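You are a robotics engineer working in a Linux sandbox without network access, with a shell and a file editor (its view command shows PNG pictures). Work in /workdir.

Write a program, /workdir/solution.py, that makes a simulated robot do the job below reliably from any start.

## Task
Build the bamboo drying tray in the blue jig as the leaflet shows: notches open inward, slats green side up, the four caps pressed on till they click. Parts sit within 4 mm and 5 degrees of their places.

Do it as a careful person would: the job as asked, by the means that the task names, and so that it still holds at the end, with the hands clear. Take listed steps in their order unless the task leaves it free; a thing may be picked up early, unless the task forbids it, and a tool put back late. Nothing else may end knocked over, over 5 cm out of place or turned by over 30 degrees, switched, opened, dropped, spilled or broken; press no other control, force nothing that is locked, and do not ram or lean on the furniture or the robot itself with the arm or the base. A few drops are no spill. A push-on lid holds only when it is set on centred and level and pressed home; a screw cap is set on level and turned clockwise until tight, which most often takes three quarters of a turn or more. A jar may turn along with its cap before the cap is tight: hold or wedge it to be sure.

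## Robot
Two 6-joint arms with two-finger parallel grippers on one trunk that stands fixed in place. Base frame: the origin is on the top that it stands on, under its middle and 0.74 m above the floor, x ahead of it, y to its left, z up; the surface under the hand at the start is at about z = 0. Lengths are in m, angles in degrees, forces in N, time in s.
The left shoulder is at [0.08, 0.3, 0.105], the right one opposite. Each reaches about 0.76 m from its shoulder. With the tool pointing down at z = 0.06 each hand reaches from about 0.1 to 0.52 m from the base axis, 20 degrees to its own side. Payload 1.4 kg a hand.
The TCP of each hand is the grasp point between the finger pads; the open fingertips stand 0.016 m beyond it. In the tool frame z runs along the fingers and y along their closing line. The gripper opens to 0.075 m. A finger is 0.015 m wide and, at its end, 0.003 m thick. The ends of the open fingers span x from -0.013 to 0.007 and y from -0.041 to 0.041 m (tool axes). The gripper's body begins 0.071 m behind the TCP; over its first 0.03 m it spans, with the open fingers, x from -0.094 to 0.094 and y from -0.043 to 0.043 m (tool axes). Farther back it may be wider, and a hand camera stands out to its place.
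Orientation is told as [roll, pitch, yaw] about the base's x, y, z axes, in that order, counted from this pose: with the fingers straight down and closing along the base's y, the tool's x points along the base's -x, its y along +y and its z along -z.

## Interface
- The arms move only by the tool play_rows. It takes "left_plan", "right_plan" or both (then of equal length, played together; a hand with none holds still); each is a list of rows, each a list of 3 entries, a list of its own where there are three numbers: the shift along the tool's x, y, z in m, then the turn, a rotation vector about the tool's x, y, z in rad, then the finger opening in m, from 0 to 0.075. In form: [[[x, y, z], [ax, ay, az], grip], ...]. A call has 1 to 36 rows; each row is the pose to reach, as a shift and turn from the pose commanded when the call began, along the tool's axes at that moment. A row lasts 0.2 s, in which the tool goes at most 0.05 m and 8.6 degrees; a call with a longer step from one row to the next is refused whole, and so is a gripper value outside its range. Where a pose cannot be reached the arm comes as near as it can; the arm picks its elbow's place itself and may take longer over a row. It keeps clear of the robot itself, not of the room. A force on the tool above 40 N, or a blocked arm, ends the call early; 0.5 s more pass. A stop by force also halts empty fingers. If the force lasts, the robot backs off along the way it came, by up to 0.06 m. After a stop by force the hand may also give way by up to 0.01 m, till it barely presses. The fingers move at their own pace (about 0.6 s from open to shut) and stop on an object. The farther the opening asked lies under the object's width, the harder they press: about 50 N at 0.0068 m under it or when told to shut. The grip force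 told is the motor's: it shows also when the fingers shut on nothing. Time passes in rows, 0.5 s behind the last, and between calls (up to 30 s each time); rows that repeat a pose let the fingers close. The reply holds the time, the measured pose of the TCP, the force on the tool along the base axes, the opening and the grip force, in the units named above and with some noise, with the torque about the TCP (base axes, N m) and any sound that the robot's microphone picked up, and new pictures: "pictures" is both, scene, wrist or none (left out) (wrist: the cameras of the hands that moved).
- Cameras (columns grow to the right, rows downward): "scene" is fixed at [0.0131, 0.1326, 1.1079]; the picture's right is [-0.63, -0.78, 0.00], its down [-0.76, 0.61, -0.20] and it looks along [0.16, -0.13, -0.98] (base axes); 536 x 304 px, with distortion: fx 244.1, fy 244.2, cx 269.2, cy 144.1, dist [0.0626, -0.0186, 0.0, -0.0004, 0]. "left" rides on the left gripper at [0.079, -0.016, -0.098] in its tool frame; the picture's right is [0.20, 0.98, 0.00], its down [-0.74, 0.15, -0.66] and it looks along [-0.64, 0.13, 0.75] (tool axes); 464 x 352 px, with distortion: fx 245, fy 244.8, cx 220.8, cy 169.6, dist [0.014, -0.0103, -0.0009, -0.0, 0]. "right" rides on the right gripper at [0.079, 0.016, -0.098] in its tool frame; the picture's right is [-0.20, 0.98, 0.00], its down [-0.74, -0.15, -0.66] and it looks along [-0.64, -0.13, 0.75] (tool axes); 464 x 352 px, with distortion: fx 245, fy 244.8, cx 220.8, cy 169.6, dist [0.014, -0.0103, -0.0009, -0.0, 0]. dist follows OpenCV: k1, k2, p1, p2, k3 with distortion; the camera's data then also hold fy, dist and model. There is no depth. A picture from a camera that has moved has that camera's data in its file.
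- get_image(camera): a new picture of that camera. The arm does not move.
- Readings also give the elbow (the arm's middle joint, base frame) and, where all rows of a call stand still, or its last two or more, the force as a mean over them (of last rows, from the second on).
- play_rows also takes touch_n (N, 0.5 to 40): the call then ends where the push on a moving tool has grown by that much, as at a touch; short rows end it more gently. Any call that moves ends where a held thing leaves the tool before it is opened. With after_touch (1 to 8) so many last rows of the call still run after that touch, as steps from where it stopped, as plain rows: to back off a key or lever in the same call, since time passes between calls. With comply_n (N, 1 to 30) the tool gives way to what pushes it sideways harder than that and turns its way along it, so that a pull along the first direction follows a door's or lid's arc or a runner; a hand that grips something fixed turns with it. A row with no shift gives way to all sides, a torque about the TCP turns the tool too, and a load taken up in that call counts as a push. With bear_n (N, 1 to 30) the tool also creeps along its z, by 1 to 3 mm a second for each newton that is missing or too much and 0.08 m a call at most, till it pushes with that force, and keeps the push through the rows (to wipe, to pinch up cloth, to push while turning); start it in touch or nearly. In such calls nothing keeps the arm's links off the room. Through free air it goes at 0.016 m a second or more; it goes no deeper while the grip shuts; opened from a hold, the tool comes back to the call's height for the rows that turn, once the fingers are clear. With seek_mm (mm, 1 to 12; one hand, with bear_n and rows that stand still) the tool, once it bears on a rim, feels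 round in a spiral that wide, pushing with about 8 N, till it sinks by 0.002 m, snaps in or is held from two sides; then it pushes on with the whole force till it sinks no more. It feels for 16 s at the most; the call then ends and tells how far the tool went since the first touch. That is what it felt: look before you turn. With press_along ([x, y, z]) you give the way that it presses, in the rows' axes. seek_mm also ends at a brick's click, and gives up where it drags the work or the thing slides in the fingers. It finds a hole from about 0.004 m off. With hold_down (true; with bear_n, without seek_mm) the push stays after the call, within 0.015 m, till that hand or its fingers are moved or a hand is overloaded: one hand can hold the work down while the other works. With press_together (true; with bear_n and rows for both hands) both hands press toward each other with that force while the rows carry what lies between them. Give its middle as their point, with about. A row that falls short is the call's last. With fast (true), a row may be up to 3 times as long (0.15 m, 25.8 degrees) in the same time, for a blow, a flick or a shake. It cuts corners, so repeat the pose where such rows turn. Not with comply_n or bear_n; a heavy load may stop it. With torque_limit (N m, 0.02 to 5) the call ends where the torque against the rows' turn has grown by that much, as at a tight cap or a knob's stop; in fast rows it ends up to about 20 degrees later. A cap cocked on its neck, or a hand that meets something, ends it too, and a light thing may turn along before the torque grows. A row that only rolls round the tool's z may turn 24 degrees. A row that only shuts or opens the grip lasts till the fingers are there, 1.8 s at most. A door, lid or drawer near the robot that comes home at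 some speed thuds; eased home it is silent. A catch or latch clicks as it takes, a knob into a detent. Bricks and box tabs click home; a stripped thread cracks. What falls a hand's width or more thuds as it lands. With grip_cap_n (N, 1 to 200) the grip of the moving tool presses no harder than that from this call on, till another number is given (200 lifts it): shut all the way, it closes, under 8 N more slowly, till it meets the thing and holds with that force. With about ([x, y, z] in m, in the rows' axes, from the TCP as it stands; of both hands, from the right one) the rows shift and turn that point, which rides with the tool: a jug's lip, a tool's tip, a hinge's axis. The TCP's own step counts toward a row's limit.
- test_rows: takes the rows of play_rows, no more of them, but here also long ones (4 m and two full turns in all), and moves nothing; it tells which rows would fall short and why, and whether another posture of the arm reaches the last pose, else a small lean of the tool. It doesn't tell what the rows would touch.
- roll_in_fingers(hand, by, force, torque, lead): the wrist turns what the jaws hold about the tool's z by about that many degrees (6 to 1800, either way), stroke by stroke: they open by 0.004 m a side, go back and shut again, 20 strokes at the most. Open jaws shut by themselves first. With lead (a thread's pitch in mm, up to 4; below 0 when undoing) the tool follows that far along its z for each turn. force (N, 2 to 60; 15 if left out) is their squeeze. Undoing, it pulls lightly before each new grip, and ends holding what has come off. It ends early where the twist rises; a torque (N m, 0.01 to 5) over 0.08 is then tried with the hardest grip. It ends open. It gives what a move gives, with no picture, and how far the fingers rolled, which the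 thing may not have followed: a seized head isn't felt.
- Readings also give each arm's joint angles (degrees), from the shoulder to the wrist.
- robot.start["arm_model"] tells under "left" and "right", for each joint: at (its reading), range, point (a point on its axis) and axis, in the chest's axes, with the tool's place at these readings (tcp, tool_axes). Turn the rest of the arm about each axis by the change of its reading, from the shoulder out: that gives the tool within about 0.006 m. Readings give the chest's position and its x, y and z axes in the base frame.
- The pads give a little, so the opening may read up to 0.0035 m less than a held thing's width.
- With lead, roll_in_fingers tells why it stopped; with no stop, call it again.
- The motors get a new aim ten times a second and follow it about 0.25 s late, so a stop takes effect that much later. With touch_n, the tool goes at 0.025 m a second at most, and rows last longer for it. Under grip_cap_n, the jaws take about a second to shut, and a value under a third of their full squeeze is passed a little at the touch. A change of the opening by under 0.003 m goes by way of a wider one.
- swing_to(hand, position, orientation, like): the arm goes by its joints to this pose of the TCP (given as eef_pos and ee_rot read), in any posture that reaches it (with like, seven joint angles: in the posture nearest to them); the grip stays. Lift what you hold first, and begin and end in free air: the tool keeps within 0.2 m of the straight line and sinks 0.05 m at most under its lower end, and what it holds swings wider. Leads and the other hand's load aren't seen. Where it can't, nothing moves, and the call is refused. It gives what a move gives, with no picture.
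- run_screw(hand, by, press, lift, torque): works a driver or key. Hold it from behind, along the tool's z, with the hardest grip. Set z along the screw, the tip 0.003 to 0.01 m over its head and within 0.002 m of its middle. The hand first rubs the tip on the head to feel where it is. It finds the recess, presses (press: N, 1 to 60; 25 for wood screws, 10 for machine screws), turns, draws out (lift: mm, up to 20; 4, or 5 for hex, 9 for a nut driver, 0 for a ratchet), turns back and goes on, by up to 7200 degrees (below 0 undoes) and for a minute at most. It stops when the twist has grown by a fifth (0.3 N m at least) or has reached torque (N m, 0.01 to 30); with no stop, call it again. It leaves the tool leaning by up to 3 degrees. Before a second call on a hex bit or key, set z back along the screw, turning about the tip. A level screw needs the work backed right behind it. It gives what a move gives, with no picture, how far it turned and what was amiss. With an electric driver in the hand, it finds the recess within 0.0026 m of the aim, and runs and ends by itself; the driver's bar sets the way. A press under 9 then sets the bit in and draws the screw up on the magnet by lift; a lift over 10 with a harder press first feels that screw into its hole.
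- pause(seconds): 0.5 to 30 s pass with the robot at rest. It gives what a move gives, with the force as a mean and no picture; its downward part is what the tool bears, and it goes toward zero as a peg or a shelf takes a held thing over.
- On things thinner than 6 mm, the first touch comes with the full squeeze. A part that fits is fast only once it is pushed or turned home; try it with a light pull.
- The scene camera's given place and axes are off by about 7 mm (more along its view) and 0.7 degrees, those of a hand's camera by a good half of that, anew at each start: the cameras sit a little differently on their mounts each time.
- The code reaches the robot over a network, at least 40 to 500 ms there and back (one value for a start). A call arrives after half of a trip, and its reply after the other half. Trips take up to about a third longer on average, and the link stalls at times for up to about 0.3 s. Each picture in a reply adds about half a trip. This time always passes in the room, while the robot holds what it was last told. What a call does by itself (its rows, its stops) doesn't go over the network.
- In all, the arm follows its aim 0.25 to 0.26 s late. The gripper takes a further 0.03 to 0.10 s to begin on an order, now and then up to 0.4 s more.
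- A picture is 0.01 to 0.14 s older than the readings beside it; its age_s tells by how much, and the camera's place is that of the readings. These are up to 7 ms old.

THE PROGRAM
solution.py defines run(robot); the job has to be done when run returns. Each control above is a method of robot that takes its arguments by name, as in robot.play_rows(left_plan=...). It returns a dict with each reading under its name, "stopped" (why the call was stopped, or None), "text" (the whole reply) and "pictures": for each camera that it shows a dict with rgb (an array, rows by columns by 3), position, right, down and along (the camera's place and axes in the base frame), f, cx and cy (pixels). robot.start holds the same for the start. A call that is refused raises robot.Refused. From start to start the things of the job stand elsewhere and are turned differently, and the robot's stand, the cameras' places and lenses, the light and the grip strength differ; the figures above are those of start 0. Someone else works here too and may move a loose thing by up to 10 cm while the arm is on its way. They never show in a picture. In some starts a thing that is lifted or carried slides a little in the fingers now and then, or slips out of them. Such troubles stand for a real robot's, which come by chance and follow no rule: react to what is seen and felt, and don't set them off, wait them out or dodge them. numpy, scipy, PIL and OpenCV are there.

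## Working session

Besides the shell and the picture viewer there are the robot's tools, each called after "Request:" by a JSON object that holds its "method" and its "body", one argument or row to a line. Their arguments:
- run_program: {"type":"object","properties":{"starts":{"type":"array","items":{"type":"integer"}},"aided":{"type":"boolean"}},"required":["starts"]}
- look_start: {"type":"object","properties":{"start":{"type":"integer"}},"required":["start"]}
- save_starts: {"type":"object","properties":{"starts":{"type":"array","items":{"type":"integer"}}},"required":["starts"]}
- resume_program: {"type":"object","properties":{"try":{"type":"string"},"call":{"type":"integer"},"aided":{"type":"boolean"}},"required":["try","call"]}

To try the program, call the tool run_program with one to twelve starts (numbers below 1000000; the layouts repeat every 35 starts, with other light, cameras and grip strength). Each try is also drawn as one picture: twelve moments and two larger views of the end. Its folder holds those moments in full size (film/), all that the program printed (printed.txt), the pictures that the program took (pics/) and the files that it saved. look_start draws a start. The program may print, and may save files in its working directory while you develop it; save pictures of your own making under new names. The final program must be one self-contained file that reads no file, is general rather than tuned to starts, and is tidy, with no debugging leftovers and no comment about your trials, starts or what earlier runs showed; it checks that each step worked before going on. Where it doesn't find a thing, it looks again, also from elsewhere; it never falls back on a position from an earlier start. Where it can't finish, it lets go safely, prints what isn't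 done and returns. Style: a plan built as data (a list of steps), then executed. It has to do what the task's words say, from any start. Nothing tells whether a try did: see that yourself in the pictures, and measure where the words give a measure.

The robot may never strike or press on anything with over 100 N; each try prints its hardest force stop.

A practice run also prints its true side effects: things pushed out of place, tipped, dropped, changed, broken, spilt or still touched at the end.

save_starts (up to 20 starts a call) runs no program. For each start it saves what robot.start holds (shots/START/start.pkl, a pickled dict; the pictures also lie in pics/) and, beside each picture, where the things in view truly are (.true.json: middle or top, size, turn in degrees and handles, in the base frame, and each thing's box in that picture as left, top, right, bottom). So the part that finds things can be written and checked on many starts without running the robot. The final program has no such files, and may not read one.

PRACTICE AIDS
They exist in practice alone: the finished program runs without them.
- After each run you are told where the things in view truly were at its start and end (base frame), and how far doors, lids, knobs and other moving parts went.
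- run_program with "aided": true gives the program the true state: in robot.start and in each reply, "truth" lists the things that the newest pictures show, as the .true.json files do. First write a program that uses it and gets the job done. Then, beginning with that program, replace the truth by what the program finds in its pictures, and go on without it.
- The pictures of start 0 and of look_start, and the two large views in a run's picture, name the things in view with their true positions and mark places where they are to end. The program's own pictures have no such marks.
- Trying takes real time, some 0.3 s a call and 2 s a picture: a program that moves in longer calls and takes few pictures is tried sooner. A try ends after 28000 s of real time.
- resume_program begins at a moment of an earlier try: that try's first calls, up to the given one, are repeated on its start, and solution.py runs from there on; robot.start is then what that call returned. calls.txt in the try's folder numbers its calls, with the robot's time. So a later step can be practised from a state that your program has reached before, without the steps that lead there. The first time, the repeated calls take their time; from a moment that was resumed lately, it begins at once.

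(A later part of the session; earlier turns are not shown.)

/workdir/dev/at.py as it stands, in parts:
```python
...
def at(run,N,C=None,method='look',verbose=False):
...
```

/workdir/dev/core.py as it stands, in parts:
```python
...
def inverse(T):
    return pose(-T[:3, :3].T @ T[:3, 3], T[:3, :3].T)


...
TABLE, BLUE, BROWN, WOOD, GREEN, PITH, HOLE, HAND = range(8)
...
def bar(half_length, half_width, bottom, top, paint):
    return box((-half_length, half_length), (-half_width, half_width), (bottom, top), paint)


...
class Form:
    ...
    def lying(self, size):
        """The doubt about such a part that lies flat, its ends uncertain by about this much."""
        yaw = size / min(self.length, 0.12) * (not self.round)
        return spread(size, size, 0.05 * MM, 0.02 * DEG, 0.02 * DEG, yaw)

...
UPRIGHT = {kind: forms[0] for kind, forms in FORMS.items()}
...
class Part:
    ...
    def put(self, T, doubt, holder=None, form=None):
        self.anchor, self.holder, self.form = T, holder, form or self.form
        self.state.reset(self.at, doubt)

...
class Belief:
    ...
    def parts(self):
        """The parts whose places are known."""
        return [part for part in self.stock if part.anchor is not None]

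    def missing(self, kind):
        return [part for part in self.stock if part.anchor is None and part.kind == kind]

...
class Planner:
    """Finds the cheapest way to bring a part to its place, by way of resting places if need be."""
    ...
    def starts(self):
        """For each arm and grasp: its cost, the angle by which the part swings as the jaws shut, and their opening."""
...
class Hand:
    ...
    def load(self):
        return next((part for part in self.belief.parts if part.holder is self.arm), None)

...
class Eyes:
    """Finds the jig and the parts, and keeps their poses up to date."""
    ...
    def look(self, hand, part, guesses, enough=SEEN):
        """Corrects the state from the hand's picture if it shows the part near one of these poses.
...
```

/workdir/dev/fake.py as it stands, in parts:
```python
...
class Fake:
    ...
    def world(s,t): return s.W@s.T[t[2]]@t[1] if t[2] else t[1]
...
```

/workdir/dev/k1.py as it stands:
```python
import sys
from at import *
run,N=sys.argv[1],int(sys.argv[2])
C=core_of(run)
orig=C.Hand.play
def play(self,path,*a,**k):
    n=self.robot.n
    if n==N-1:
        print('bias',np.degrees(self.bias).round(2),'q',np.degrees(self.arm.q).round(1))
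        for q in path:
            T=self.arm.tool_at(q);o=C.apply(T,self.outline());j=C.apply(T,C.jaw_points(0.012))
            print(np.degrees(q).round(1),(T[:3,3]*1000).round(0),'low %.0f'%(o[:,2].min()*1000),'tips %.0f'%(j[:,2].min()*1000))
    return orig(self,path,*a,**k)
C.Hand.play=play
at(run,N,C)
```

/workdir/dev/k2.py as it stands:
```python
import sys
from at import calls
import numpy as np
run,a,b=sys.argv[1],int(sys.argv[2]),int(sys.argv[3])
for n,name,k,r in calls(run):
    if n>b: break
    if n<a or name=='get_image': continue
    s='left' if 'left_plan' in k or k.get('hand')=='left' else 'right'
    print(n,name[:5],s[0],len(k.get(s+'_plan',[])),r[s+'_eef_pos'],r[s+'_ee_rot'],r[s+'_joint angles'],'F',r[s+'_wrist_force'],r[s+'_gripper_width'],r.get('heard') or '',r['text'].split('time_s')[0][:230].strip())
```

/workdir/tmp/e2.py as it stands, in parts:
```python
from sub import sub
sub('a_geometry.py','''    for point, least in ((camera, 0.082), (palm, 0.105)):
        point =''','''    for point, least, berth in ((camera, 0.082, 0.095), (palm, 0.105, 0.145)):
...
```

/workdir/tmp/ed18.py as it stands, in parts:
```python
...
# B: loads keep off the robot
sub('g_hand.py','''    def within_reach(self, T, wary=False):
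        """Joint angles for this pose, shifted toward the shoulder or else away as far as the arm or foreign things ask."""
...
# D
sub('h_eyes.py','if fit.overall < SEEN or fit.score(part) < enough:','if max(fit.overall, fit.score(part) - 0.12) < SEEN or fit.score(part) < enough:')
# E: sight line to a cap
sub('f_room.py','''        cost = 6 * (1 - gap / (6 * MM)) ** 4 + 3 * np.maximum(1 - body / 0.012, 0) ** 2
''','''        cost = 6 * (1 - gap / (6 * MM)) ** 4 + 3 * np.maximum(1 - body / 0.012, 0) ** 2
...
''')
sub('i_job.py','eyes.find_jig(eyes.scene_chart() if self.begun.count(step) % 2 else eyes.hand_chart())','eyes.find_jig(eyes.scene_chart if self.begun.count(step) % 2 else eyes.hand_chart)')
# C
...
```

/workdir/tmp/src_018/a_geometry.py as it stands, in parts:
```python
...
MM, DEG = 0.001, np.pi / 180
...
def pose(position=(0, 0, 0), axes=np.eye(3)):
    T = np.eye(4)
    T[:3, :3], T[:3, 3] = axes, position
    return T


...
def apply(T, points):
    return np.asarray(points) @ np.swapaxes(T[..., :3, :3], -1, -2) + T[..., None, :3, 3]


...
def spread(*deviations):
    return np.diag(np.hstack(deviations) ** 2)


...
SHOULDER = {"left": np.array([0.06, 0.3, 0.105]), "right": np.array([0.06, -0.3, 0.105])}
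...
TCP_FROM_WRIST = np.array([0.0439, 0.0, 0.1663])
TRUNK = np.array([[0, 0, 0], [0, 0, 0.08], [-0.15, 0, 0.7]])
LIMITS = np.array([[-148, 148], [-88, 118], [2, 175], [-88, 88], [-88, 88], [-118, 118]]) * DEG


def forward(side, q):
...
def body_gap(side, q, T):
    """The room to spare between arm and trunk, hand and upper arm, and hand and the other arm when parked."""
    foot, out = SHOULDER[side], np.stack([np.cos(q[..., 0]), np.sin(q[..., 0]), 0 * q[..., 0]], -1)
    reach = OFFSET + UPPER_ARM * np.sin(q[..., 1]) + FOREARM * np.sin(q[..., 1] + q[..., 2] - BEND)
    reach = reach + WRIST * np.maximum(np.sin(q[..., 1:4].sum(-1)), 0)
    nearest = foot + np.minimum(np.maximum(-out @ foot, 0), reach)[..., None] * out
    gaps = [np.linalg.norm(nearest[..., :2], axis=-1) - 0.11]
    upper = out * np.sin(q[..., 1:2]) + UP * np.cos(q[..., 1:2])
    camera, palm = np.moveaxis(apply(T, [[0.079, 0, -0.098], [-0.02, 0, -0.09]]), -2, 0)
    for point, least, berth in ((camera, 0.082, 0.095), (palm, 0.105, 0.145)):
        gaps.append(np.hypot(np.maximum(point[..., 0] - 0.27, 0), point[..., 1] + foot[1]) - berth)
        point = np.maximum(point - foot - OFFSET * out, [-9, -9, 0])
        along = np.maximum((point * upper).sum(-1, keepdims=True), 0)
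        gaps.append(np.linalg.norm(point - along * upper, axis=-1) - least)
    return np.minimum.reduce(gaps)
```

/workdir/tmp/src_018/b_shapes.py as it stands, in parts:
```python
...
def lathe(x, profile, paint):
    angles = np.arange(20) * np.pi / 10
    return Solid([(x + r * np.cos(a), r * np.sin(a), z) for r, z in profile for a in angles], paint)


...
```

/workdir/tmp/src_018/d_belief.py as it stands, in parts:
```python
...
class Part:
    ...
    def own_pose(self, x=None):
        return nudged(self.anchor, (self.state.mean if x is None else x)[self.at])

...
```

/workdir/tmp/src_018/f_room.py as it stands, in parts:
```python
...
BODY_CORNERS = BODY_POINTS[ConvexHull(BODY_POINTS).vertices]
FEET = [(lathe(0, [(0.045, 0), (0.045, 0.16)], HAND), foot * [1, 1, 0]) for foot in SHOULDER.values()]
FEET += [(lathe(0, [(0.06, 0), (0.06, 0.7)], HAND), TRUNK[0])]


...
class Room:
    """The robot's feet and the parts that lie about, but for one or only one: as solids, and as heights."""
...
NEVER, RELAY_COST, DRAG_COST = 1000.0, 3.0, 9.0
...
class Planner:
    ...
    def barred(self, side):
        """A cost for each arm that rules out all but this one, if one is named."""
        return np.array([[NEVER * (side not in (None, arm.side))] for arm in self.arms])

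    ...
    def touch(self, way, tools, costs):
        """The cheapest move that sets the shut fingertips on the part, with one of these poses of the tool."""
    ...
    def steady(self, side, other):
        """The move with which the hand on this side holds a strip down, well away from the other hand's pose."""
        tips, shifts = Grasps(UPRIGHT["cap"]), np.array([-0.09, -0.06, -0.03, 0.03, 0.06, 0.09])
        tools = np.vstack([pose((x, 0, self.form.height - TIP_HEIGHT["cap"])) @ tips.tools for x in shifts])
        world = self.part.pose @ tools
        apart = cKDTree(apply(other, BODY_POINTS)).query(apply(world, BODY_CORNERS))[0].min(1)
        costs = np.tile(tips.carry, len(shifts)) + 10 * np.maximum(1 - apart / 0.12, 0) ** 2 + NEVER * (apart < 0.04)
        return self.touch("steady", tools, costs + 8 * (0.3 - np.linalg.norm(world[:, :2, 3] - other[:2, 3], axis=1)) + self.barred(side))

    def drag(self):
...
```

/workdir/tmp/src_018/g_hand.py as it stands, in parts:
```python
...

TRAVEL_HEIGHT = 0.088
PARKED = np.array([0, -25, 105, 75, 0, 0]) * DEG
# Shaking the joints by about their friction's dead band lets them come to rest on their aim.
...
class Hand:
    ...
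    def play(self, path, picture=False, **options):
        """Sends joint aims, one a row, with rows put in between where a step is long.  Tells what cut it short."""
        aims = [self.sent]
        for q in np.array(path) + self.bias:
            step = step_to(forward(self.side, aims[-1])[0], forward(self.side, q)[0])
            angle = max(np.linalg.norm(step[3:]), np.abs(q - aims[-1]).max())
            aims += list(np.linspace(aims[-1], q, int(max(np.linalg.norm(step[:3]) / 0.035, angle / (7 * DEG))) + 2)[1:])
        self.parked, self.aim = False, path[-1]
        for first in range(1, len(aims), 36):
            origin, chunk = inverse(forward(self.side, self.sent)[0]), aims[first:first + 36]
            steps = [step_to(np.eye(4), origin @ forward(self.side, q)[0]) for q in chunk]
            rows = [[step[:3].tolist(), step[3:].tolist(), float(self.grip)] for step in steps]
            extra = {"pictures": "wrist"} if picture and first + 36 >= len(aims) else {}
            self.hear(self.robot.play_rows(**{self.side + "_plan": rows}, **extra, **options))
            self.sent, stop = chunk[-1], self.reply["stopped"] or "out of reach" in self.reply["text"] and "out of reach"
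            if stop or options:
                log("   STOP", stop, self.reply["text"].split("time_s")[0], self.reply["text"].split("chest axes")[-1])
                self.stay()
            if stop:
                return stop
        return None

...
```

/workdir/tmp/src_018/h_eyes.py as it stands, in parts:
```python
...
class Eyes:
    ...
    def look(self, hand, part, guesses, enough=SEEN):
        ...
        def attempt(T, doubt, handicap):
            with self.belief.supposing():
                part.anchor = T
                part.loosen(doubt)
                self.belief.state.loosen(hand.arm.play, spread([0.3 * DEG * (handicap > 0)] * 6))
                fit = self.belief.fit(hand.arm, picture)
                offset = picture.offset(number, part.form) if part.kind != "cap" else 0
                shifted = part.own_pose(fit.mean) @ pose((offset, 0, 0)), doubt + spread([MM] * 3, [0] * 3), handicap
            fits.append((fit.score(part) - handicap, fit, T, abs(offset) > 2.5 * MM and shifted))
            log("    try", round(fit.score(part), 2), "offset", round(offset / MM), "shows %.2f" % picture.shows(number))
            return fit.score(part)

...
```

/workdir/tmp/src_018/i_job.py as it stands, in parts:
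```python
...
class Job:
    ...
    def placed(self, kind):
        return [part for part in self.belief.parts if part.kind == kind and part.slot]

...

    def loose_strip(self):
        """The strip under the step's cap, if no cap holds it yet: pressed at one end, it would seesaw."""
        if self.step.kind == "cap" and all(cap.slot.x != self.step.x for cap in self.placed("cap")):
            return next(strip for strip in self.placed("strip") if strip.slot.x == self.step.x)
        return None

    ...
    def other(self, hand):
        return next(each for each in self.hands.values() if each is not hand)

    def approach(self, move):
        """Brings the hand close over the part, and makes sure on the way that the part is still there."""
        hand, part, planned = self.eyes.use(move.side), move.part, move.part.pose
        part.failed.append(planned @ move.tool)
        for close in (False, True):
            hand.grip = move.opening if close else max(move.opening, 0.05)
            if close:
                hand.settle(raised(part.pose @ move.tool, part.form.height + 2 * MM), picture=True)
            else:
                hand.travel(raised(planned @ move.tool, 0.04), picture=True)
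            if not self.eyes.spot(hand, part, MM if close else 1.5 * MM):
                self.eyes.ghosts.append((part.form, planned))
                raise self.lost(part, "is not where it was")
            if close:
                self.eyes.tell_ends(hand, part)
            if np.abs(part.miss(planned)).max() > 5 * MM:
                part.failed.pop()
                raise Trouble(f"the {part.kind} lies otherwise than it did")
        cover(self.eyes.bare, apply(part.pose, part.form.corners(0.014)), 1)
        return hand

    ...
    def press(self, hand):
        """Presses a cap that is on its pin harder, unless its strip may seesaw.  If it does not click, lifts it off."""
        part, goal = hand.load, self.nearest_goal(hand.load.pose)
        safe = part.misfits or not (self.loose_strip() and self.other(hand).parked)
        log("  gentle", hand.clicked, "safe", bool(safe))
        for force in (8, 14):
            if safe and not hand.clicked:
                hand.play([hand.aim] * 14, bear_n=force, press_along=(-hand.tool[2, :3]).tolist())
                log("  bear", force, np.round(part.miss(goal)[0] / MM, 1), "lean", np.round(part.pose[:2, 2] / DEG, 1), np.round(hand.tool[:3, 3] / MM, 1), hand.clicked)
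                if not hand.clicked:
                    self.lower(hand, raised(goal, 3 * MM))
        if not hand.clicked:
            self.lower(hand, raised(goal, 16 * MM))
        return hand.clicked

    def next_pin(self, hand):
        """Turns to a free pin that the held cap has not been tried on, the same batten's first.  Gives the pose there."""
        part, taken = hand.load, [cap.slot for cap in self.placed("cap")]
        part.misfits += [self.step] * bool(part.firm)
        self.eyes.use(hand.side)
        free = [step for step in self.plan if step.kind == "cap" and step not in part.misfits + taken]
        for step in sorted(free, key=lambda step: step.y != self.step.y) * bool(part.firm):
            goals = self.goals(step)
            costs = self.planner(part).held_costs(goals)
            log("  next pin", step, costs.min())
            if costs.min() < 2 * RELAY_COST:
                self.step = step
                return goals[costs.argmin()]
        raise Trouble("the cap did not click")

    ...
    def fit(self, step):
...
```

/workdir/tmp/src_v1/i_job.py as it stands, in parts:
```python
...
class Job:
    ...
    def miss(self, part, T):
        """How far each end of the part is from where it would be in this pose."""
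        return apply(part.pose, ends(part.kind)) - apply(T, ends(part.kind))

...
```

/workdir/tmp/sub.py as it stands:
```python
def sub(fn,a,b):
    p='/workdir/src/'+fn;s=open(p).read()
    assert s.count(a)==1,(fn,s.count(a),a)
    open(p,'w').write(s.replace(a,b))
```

View /workdir/tmp/a.png

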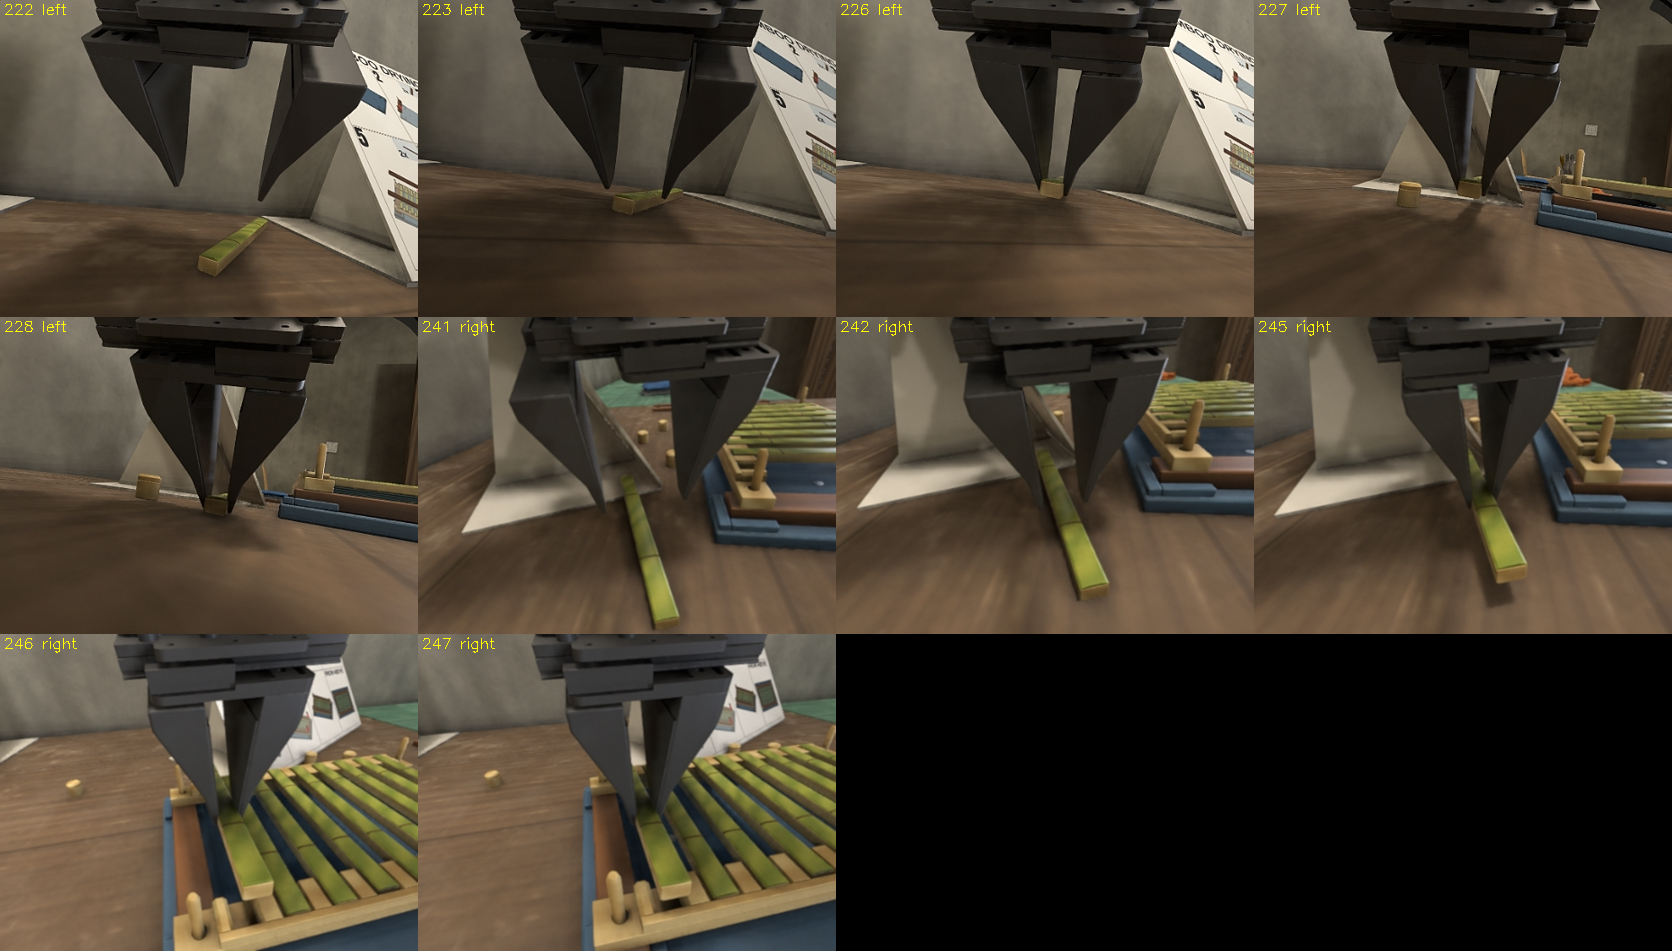

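```bash
cd /workdir/dev; cat > m5.py <<'E'
from at import *
for N in (223,227,228,241):
    C,job,got=at('019_start46',N)
    hand=got[0][0];room=C.Room(job.belief,without=got[0][1]);T=hand.tool
    print(N,hand.side,T[:3,3].round(3),'gap corners %.3f points %.3f'%(room.gap(T[None],C.BODY_CORNERS)[0],room.gap(T[None],C.BODY_POINTS)[0]),'cam',C.apply(T,[[.079,0,-.098]])[0].round(3),[p.pose[:2,3].round(3).tolist() for p in job.belief.parts if p.kind=='cap'])
print(len(C.BODY_CORNERS),len(C.BODY_POINTS))
E
python3 m5.py; grep -n "cap" ../runs/019_start46/log.txt | grep -v trial | cut -c1-200 | head -30
```

```text
223 left [0.341 0.314 0.026] gap corners 0.012 points 0.012 cam [0.23  0.373 0.026] [[0.155, -0.139], [0.269, 0.085], [0.205, 0.18], [0.244, -0.041]]
227 left [0.138 0.216 0.037] gap corners 0.023 points 0.023 cam [0.116 0.34  0.037] [[0.155, -0.139], [0.269, 0.085], [0.205, 0.18], [0.244, -0.041]]
228 left [0.136 0.213 0.017] gap corners 0.003 points 0.003 cam [0.116 0.337 0.016] [[0.155, -0.139], [0.269, 0.085], [0.205, 0.18], [0.244, -0.041]]
While trying to fit the slat at x = +0.000, y = +0.108 of the jig: the slat is not where it was
241 right [0.151 0.168 0.061] gap corners 0.082 points 0.082 cam [0.115 0.269 0.126] [[0.155, -0.139], [0.269, 0.085], [0.205, 0.18], [0.244, -0.041]]
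24 151
925: 292   1323  1924| STEP 20 fit the cap at x = +0.072, y = -0.132 of the jig
926: 292   1323  1925| fit the cap at x = +0.072, y = -0.132 of the jig: fit right cost 0.0 form 0 tilt 10 at -0.001 opening 0.031 from [ 0.155 -0.139  0.   ]
994: 315   1416  2141|   next pin fit the cap at x = -0.072, y = -0.132 of the jig 0.009468943162242501
1029: 327   1466  2251| fit the cap at x = +0.072, y = -0.132 of the jig: fit right cost 0.3 form 0 tilt 20 at -0.002 opening 0.031 from [0.205 0.18  0.   ]
1034: 328   1473  2262| PRINT While trying to fit the cap at x = +0.072, y = -0.132 of the jig: the cap is not where it was
1062: 342   1548  2363| fit the cap at x = +0.072, y = -0.132 of the jig: fit right cost 0.3 form 0 tilt 20 at -0.002 opening 0.031 from [ 0.244 -0.041  0.   ]
1067: 343   1557  2373| PRINT While trying to fit the cap at x = +0.072, y = -0.132 of the jig: the cap is not where it was
1095: 354   1618  2458| fit the cap at x = +0.072, y = -0.132 of the jig: fit right cost 0.0 form 0 tilt 10 at -0.000 opening 0.031 from [ 0.173 -0.081 -0.   ]
1142: 372   1693  2616| STEP 21 fit the cap at x = -0.072, y = -0.132 of the jig
1143: 372   1693  2616| STEP 22 fit the cap at x = +0.072, y = +0.132 of the jig
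1144: 372   1693  2618| fit the cap at x = +0.072, y = +0.132 of the jig: fit right cost 1.7 form 0 tilt 28 at -0.004 opening 0.031 from [ 0.269  0.085 -0.   ]
1149: 373   1699  2626| PRINT While trying to fit the cap at x = +0.072, y = +0.132 of the jig: the cap is not where it was
1169: 389   1779  2735| fit the cap at x = +0.072, y = +0.132 of the jig: fit right cost 0.3 form 0 tilt 20 at -0.000 opening 0.031 from [0.174 0.277 0.   ]
1210: 404   1836  2843| STEP 23 fit the cap at x = -0.072, y = +0.132 of the jig
1211: 404   1836  2843| fit the cap at x = -0.072, y = +0.132 of the jig: drag right cost 4.3 form 1 tilt 10 at -0.001 opening 0.000 from [0.118 0.004 0.   ]
1264: 420   1929  2974| fit the cap at x = -0.072, y = +0.132 of the jig: lay right cost 4.1 form 1 tilt 0 at 0.001 opening 0.031 from [0.118 0.005 0.   ]
1293: 431   1973  3040| fit the cap at x = -0.072, y = +0.132 of the jig: tip right cost 1.0 form 1 tilt 28 at 0.004 opening 0.031 from [ 0.187 -0.025 -0.   ]
1318: 442   2015  3097| PRINT While trying to fit the cap at x = -0.072, y = +0.132 of the jig: the cap has to be looked for where it was laid down
1342: 455   2082  3156| fit the cap at x = -0.072, y = +0.132 of the jig: tip right cost 2.0 form 1 tilt 20 at 0.003 opening 0.031 from [ 0.176 -0.042  0.   ]
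1351: 457   2094  3166| PRINT While trying to fit the cap at x = -0.072, y = +0.132 of the jig: the cap lies otherwise than it did
1352: 457   2094  3166| fit the cap at x = -0.072, y = +0.132 of the jig: tip right cost 1.0 form 1 tilt 28 at 0.004 opening 0.031 from [ 0.174 -0.044  0.   ]
1380: 466   2136  3205| PRINT While trying to fit the cap at x = -0.072, y = +0.132 of the jig: something is in the way of the cap
1394: 472   2159  3230| fit the cap at x = -0.072, y = +0.132 of the jig: tip right cost 1.7 form 1 tilt 20 at 0.003 opening 0.031 from [0.167 0.109 0.   ]
1419: 483   2196  3267| PRINT While trying to fit the cap at x = -0.072, y = +0.132 of the jig: the cap has to be looked for where it was laid down
1441: 495   2265  3326| fit the cap at x = -0.072, y = +0.132 of the jig: tip right cost 1.0 form 1 tilt 28 at 0.004 opening 0.031 from [ 0.178 -0.045 -0.   ]
1468: 507   2312  3368| PRINT While trying to fit the cap at x = -0.072, y = +0.132 of the jig: the cap has to be looked for where it was laid down
1490: 521   2383  3430| fit the cap at x = -0.072, y = +0.132 of the jig: fit right cost 0.1 form 0 tilt 10 at -0.001 opening 0.031 from [0.154 0.105 0.   ]
```

```bash
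cd /workdir/dev; python3 k1.py 019_start46 227 | cut -c1-110; python3 k1.py 019_start46 246 | cut -c1-110; python3 k2.py 019_start46 226 241 | cut -c1-150
```

```text
bias [-0.04  0.25 -0.5   0.45  0.12 -0.01] q [-24.3  70.6  28.1  31.8  -3.6   1.9]
[-24.3  66.3  32.   30.8  -3.6   1.9] [335. 318.  51.] low 36 tips 37
[-24.3  67.2  27.7  34.2  -3.6   1.9] [335. 318.  62.] low 46 tips 47
[-24.3  64.5  30.6  34.   -3.6   1.9] [330. 320.  72.] low 57 tips 58
[-24.3  66.2  25.   38.   -3.6   1.9] [330. 320.  83.] low 67 tips 68
[-24.3  63.6  27.6  37.9  -3.6   1.9] [326. 322.  93.] low 78 tips 79
[-24.3  61.5  29.4  38.3  -3.7   1.9] [321. 324. 104.] low 88 tips 89
[-24.3  61.5  29.4  38.3  -3.7   1.9] [321. 324. 104.] low 88 tips 89
[-25.6  55.9  39.9  33.5  -7.3   4.8] [302. 308. 104.] low 88 tips 89
[-26.8  52.1  46.8  30.7 -10.9   7.7] [282. 293. 104.] low 88 tips 89
[-28.   45.9  57.8  26.6 -14.5  10.7] [253. 284. 104.] low 88 tips 89
[-29.2  39.6  68.4  23.  -18.2  13.8] [220. 279. 104.] low 88 tips 89
[-30.6  44.7  59.5  27.8 -21.5  16.9] [220. 253. 104.] low 88 tips 89
[-31.9  43.   62.2  28.1 -25.   20.2] [199. 242. 104.] low 88 tips 89
[-33.1  41.5  64.4  28.8 -28.4  23.7] [178. 232. 104.] low 88 tips 89
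[-34.4  40.3  66.1  30.2 -31.7  27.4] [157. 223. 104.] low 88 tips 89
[-35.7  39.3  67.3  32.  -34.8  31.4] [136. 214. 104.] low 88 tips 89
[-35.7  39.3  67.3  32.  -34.8  31.4] [136. 214. 104.] low 88 tips 89
[-35.7  39.5  69.3  29.7 -34.8  31.4] [136. 214.  93.] low 78 tips 79
[-35.7  39.8  71.2  27.6 -34.8  31.4] [136. 214.  83.] low 67 tips 68
[-35.7  40.2  73.   25.4 -34.8  31.4] [136. 214.  72.] low 57 tips 58
[-35.7  40.7  74.6  23.3 -34.8  31.4] [136. 214.  62.] low 46 tips 47
[-35.7  41.2  76.   21.3 -34.8  31.3] [136. 214.  51.] low 36 tips 37
[-35.7  41.9  77.4  19.3 -34.8  31.3] [136. 214.  41.] low 25 tips 27
[-35.8  42.6  78.6  17.3 -34.8  31.3] [136. 214.  31.] low 15 tips 16
[-35.8  42.6  78.6  17.3 -34.8  31.3] [136. 214.  31.] low 15 tips 16
[-35.8  42.6  78.6  17.3 -34.8  31.3] [136. 214.  31.] low 15 tips 16
While trying to fit the slat at x = +0.000, y = +0.108 of the jig: the slat is not where it was
bias [-0.09 -0.02  0.09 -0.11 -0.07 -0.21] q [ 22.9  46.1  59.   78.2 -20.4  92.9]
[ 22.9  45.7  55.9  81.  -20.4  92.8] [153. 167.  55.] low 37 tips 38
[ 22.9  45.9  53.3  83.5 -20.4  92.8] [153. 167.  65.] low 47 tips 49
[ 22.9  46.3  50.3  86.1 -20.4  92.8] [153. 167.  75.] low 57 tips 59
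[ 22.9  43.2  53.2  86.2 -20.4  92.8] [143. 163.  85.] low 68 tips 69
[ 23.   40.4  55.7  86.6 -20.4  92.9] [134. 160.  96.] low 78 tips 79
[ 23.   37.7  57.9  87.1 -20.4  92.9] [125. 156. 106.] low 88 tips 90
[ 23.   37.7  57.9  87.1 -20.4  92.9] [125. 156. 106.] low 88 tips 90
[ 23.1  32.8  65.7  82.2 -20.2  86.7] [112. 153. 106.] low 88 tips 90
[ 23.1  28.4  72.3  77.9 -19.8  80.5] [100. 149. 107.] low 88 tips 91
[ 23.2  24.3  78.2  74.2 -19.1  74.3] [ 87. 145. 107.] low 88 tips 91
[ 23.2  20.5  83.5  70.9 -18.3  68.2] [ 75. 141. 108.] low 88 tips 92
[ 23.2  16.9  88.3  68.  -17.3  62.1] [ 63. 137. 108.] low 88 tips 92
[ 23.2  13.5  92.6  65.6 -16.2  56. ] [ 50. 133. 109.] low 88 tips 92
[ 23.2  10.2  96.6  63.5 -15.   50. ] [ 38. 129. 109.] low 88 tips 93
[ 23.2   7.  100.2  61.9 -13.6  44.1] [ 26. 125. 110.] low 88 tips 93
[ 23.2   4.  103.6  60.6 -12.1  38.2] [ 13. 121. 110.] low 88 tips 94
[ 23.1   1.  106.7  59.6 -10.6  32.3] [  1. 117. 111.] low 88 tips 94
[ 23.1  -2.  109.5  59.   -8.9  26.5] [-11. 112. 111.] low 88 tips 95
[ 23.1  -4.8 112.1  58.8  -7.3  20.8] [-23. 108. 112.] low 88 tips 95
[ 23.1  -4.8 112.1  58.8  -7.3  20.8] [-23. 108. 111.] low 88 tips 95
[ 23.1  -4.7 114.1  56.6  -7.3  20.8] [-23. 108. 102.] low 78 tips 86
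[ 23.1  -4.4 116.1  54.4  -7.3  20.8] [-23. 108.  92.] low 69 tips 76
[ 23.1  -4.1 118.   52.1  -7.3  20.8] [-23. 108.  83.] low 59 tips 66
[ 23.1  -4.1 118.   52.1  -7.3  20.8] [-23. 108.  83.] low 59 tips 66
[ 23.1  -4.1 118.   52.1  -7.3  20.8] [-23. 108.  83.] low 59 tips 66
226 play_ l 10 [0.6707, 0.014, 0.026] [-1.4, -49.6, -27.2] [24.3, 70.6, 0.0, 27.9, 32.0, 86.4, -1.9] F [-2.1, 0.6, -2.0] 0.0119  
227 play_ l 30 [0.4716, -0.0871, 0.0375] [-1.5, -51.5, -79.3] [35.7, 42.2, 0.0, 77.7, 18.7, 56.0, -31.2] F [1.0, 0.5, 1.9] 0.0119  
228 play_ l 20 [0.468, -0.0922, 0.0179] [-2.1, -52.1, -79.9] [36.1, 44.0, 0.0, 79.5, 15.0, 55.1, -31.2] F [-1.7, 1.6, 0.8] 0.0119  
229 play_ l 4 [0.4683, -0.0918, 0.0179] [-2.2, -52.1, -79.8] [36.0, 44.0, 0.0, 79.5, 15.0, 55.1, -31.2] F [-0.9, 0.4, 0.2] 0.0196  
230 play_ l 9 [0.4676, -0.0898, 0.0311] [-3.5, -51.0, -78.7] [35.9, 43.4, 0.0, 76.6, 19.9, 55.2, -31.3] F [-2.3, 0.8, -2.5] 0.0196  
231 play_ l 33 [0.2624, 0.2997, 0.2075] [0.0, -24.5, -0.5] [0.0, -24.4, 0.0, 105.0, 74.9, 89.8, -0.5] F [-0.4, -0.2, -1.6] 0.0196  
232 play_ r 26 [0.4814, -0.1885, 0.0695] [0.3, -19.6, 100.9] [12.9, 38.3, 0.0, 64.9, 76.5, 70.4, -87.9] F [1.1, 0.6, 5.0] 0.0498  
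233 play_ r 8 [0.4847, -0.1882, 0.1051] [0.0, -19.6, 101.1] [12.9, 39.9, 0.0, 54.1, 85.4, 70.4, -88.1] F [-5.4, -0.7, -1.8] 0.0501  
234 play_ r 11 [0.4781, -0.3039, 0.1151] [-0.9, -19.2, 72.0] [-2.2, 30.2, 0.0, 67.4, 76.0, 71.8, -73.0] F [2.1, 0.0, 1.4] 0.0  
235 play_ r 35 [0.4608, -0.1897, 0.1144] [0.0, -1.2, -87.2] [9.8, 31.6, 0.0, 66.4, 82.2, 91.2, 97.1] F [2.6, 0.5, 0.4] 0.0  
236 play_ r 36 [0.4746, -0.2443, 0.1157] [0.6, 1.0, 114.7] [14.0, 31.6, 0.0, 66.5, 82.3, 91.1, -100.6] F [4.9, 0.3, 1.4] 0.0  
237 play_ r 2 [0.4746, -0.2443, 0.1157] [0.6, 1.0, 114.7] [14.0, 31.6, 0.0, 66.5, 82.3, 91.1, -100.6] F [4.2, 1.4, 2.1] 0.0  
238 play_ r 22 [0.4049, -0.2066, 0.1145] [-0.9, 0.5, 18.2] [15.8, 29.9, 0.0, 69.2, 81.3, 90.9, -2.3] F [4.9, 0.9, 0.9] 0.0  
239 play_ r 13 [0.4975, -0.1144, 0.1225] [-2.1, -19.6, 60.5] [22.5, 41.3, 0.0, 48.5, 73.4, 79.8, -36.1] F [-5.7, -2.6, -0.8] 0.0  
240 play_ r 23 [0.4139, -0.0838, 0.1142] [-1.2, -20.4, -36.1] [33.7, 30.3, 0.0, 67.5, 76.1, 109.5, 69.0] F [-0.5, 0.3, -0.6] 0.0  
241 play_ r 18 [0.4813, -0.137, 0.0609] [-1.6, -20.4, -68.1] [23.3, 45.3, 0.0, 55.0, 81.9, 110.4, 92.0] F [-5.5, -2.7, -1.6] 0.0495  
```

```bash
cd /workdir/tmp; cp -r ../src src_019; cat sub.py; cat ../src/c_picture.py | sed -n '/def offset/,/def moved_since/p'; cat > e1.py <<'E'
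from sub import sub
sub('a_geometry.py','''TRUNK = np.array([[0, 0, 0], [0, 0, 0.08], [-0.15, 0, 0.7]])
''','''TRUNK = np.array([[0, 0, 0], [0, 0, 0.08], [-0.15, 0, 0.7]])
# The block that each arm stands on: half its length, half its width, and its height.
PLINTH = np.array([0.036, 0.1, 0.06])
''')
sub('a_geometry.py','''    """The room to spare between arm and trunk, hand and upper arm, and hand and the other arm when parked."""''',
'''    """The room to spare between arm and trunk, and from the hand to the upper arm, the parked arm and the plinths."""''')
sub('a_geometry.py','''        gaps.append(np.linalg.norm(point - along * upper, axis=-1) - least)
''','''        gaps.append(np.linalg.norm(point - along * upper, axis=-1) - least)
    points = apply(T, [[0, 0, 0], [0.079, 0, -0.098], [-0.06, 0, -0.07]])
    points[..., 1] = np.abs(points[..., 1])
    beyond = np.maximum(np.abs(points - SHOULDER["left"] * [1, 1, 0]) - PLINTH, 0)
    gaps.append((np.linalg.norm(beyond, axis=-1) - [0.045, 0.02, 0.045]).min(-1))
''')
sub('f_room.py','''FEET = [(lathe(0, [(0.045, 0), (0.045, 0.16)], HAND), foot * [1, 1, 0]) for foot in SHOULDER.values()]
FEET += [(lathe(0, [(0.06, 0), (0.06, 0.7)], HAND), TRUNK[0])]
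''','''FEET = [(solid, foot * [1, 1, 0]) for foot in SHOULDER.values()
        for solid in (lathe(0, [(0.045, 0), (0.045, 0.16)], HAND), bar(*PLINTH[:2], 0, PLINTH[2], HAND))]
FEET += [(lathe(0, [(0.06, 0), (0.06, 0.7)], HAND), TRUNK[0])]
''')
sub('f_room.py','''        costs = np.tile(tips.carry, len(shifts)) + 10 * np.maximum(1 - apart / 0.12, 0) ** 2 + NEVER * (apart < 0.04)
        return self.touch("steady", tools, costs + 8 * (0.3 - np.linalg.norm(world[:, :2, 3] - other[:2, 3], axis=1)) + self.barred(side))
''','''        outward = np.sign(SHOULDER[side][1]) * (world[:, 1, 3] - other[1, 3])
        costs = np.tile(tips.carry, len(shifts)) + 10 * np.maximum(1 - apart / 0.12, 0) ** 2 + 8 * (0.3 - outward)
        return self.touch("steady", tools, costs + NEVER * ((apart < 0.04) | (outward < 0.1)) + self.barred(side))
''')
sub('g_hand.py','TRAVEL_HEIGHT = 0.088\n','''TRAVEL_HEIGHT = 0.098
# The most that each joint turns in a row: the hand dips below its path when shoulder and elbow go fast.
STRIDE = np.array([7, 3, 3, 7, 7, 7]) * DEG
''')
sub('g_hand.py','''            angle = max(np.linalg.norm(step[3:]), np.abs(q - aims[-1]).max())
            aims += list(np.linspace(aims[-1], q, int(max(np.linalg.norm(step[:3]) / 0.035, angle / (7 * DEG))) + 2)[1:])
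''','''            count = max(np.linalg.norm(step[:3]) / 0.035, np.linalg.norm(step[3:]) / (7 * DEG), *abs(q - aims[-1]) / STRIDE)
            aims += list(np.linspace(aims[-1], q, int(count) + 2)[1:])
''')
sub('g_hand.py','''            self.sent, stop = chunk[-1], self.reply["stopped"] or "out of reach" in self.reply["text"] and "out of reach"
            if stop or options:''','''            self.sent, stop = chunk[-1], self.reply["stopped"]
            if not stop and "out of reach" in self.reply["text"]:
                stop = "out of reach"
            if not stop and not options and np.abs(self.arm.q - self.sent).max() > 6 * DEG:
                stop = "held back by something"
            if stop or options:''')
sub('h_eyes.py','''                shifted = part.own_pose(fit.mean) @ pose((offset, 0, 0)), doubt + spread([MM] * 3, [0] * 3), handicap
''','''                along = np.r_[T[:3, 0], 0, 0, 0] * MM
                shifted = part.own_pose(fit.mean) @ pose((offset, 0, 0)), doubt + np.outer(along, along), handicap + 0.02
''')
sub('i_job.py','''            if np.abs(part.miss(planned)).max() > 5 * MM:''','''            if np.abs(part.miss(planned)).max() > min(4 + self.begun.count(self.step), 10) * MM:''')
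sub('i_job.py','''    def loose_strip(self):
        """The strip under the step's cap, if no cap holds it yet: pressed at one end, it would seesaw."""
        if self.step.kind == "cap" and all(cap.slot.x != self.step.x for cap in self.placed("cap")):
            return next(strip for strip in self.placed("strip") if strip.slot.x == self.step.x)
''','''    def loose_strip(self, step=None):
        """The strip under the step's cap, if no cap holds it yet: pressed at one end, it would seesaw."""
        step = step or self.step
        if step.kind == "cap" and all(cap.slot.x != step.x for cap in self.placed("cap")):
            return next(strip for strip in self.placed("strip") if strip.slot.x == step.x)
''')
sub('i_job.py','''        safe = part.misfits or not (self.loose_strip() and self.other(hand).parked)
''','''        suits = any(step.y == self.step.y for step in part.misfits)
        safe = suits or not (self.loose_strip() and self.other(hand).parked)
''')
sub('i_job.py','''key=lambda step: step.y != self.step.y) * bool(part.firm):''','''key=lambda step: (step.y != self.step.y, bool(self.loose_strip(step)))) * bool(part.firm):''')
E
python3 e1.py; cd ..; python3 dev/make.py
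```

```text
def sub(fn,a,b):
    p='/workdir/src/'+fn;s=open(p).read()
    assert s.count(a)==1,(fn,s.count(a),a)
    open(p,'w').write(s.replace(a,b))
    def offset(self, number, form):
        """How far along its length this body has to go to cover just the stretch that shows its colour."""
        shape, T = self.bodies[number]
        count = round(form.length / MM)
        line = np.c_[(np.arange(count + 200) - count / 2 - 99.5) * MM, np.tile([0, shape.inside[0, 2]], (count + 200, 1))]
        local = self.local(apply(T, np.vstack([line + [0, y, 0] for y in (-2.5 * MM, 0, 2.5 * MM)])))
        pixels, depth = self.pixels(local), np.maximum(local[:, 2], MM)
        near, paint, facing, _ = self.cast(self.bodies[:number] + self.bodies[number + 1:], local / depth[:, None])
        visible = (depth > 0.03) & (near * depth < 1) & ((pixels > 0) & (pixels < self.size - 1)).all(1)
        seen = colours(self.sample(pixels[None])[0]) - self.tint
        telling = np.clip(unlike(seen, shaded(paint, facing)) - unlike(seen, PAINT[form.paint], 1.0), -2, 2) * visible
        shifts = np.arange(-100, 101)
        return shifts[(np.convolve(telling.reshape(3, -1).mean(0), np.ones(count), "valid") - 0.3 * np.abs(shifts)).argmax()] * MM

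    def moved_since(self, earlier, pixel):
```

```bash
cd /workdir/dev; cat > m6.py <<'E'
from at import *
import importlib.util
sp=importlib.util.spec_from_file_location('newcore','/workdir/dev/core.py');N_=importlib.util.module_from_spec(sp);sys.modules['newcore']=N_;sp.loader.exec_module(N_)
N_.log=lambda *a,quiet=False:quiet or print('   ',*a)
for run,N in [(39,280),(39,282),(44,49),(52,218),(52,366)]:
    C,job,got=at(f'019_start{run}',N)
    part=got[0][1];before=part.pose
    print(run,N,N_.Eyes.look(job.eyes,*got[0],**got[1]),(part.miss(before)*1000).round(1).tolist())
E
python3 m6.py
```

```text
        try 0.92 offset 5 shows 0.98
        try 0.92 offset 4 shows 0.98
       look 0.83 [0.92, 0.92] took 0 95
39 280 True [[0.7, 0.3, -0.0], [0.7, 0.8, 0.0]]
While trying to fit the strip at x = -0.072, y = +0.000 of the jig: the strip lies otherwise than it did
        try 0.75 offset -6 shows 0.95
        try 0.91 offset -1 shows 0.98
       look 0.83 [0.75, 0.91] took 1 129
39 282 True [[-5.7, -0.5, 0.3], [-5.7, -0.3, 0.3]]
        try 0.7 offset 5 shows 0.99
        try 0.72 offset 4 shows 0.99
       look 0.86 [0.7, 0.72] took 0 233
44 49 True [[-1.4, -0.2, 0.0], [-1.4, -0.1, 0.0]]
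        try 0.8 offset 3 shows 0.99
        try 0.8 offset 0 shows 0.99
       look 0.79 [0.8, 0.8] took 0 150
52 218 True [[-0.0, -0.3, 0.0], [-0.0, -0.7, 0.0]]
        try 0.73 offset 4 shows 0.96
        try 0.71 offset 2 shows 0.96
       look 0.75 [0.73, 0.71] took 0 103
52 366 True [[-0.7, -0.1, -0.0], [-0.0, -0.1, -0.0]]
```

```bash
cd /workdir/dev; cat > m7.py <<'E'
"""least start cost per part on the true layouts, for a given core file"""
import sys,pickle,importlib.util,os
os.environ['OPENBLAS_NUM_THREADS']='1'
sp=importlib.util.spec_from_file_location('core',sys.argv[1]);C=importlib.util.module_from_spec(sp);sys.modules['core']=C;sp.loader.exec_module(C)
import numpy as np
res={}
for i in range(35):
    W,tb,bare,fo=pickle.load(open(f'/workdir/tmp/lay{i}.pkl','rb'));st=pickle.load(open(f'../shots/{i}/start.pkl','rb'));B=C.Belief(st,W)
    for k,T in tb:
        if B.missing(k): B.missing(k)[0].put(T,C.UPRIGHT[k].lying(0))
    for n,p in enumerate(B.parts[1:]):
        b=(C.inverse(W)@p.pose)[:2,3]
        if np.hypot(b[0]-.06,abs(b[1])-.3)<0.33: res[i,n,p.kind,tuple(b.round(2).tolist())]=C.Planner(B,fo,bare.astype(np.uint8),p).starts[0].min()
pickle.dump(res,open(sys.argv[2],'wb'))
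E
(python3 m7.py core.py ../tmp/n.pkl & python3 m7.py ../runs/019_start39/core_used.py ../tmp/o.pkl; wait); python3 -c "
import pickle
n=pickle.load(open('../tmp/n.pkl','rb'));o=pickle.load(open('../tmp/o.pkl','rb'));print(len(n))
for k in n:
    if n[k]>o[k]+0.5: print(k,round(o[k],1),round(n[k],1))"
```

```text
231
(5, 4, 'slat', (0.09, 0.08)) 0.9 2.7
(19, 4, 'slat', (0.09, 0.06)) 1.2 5.3
```

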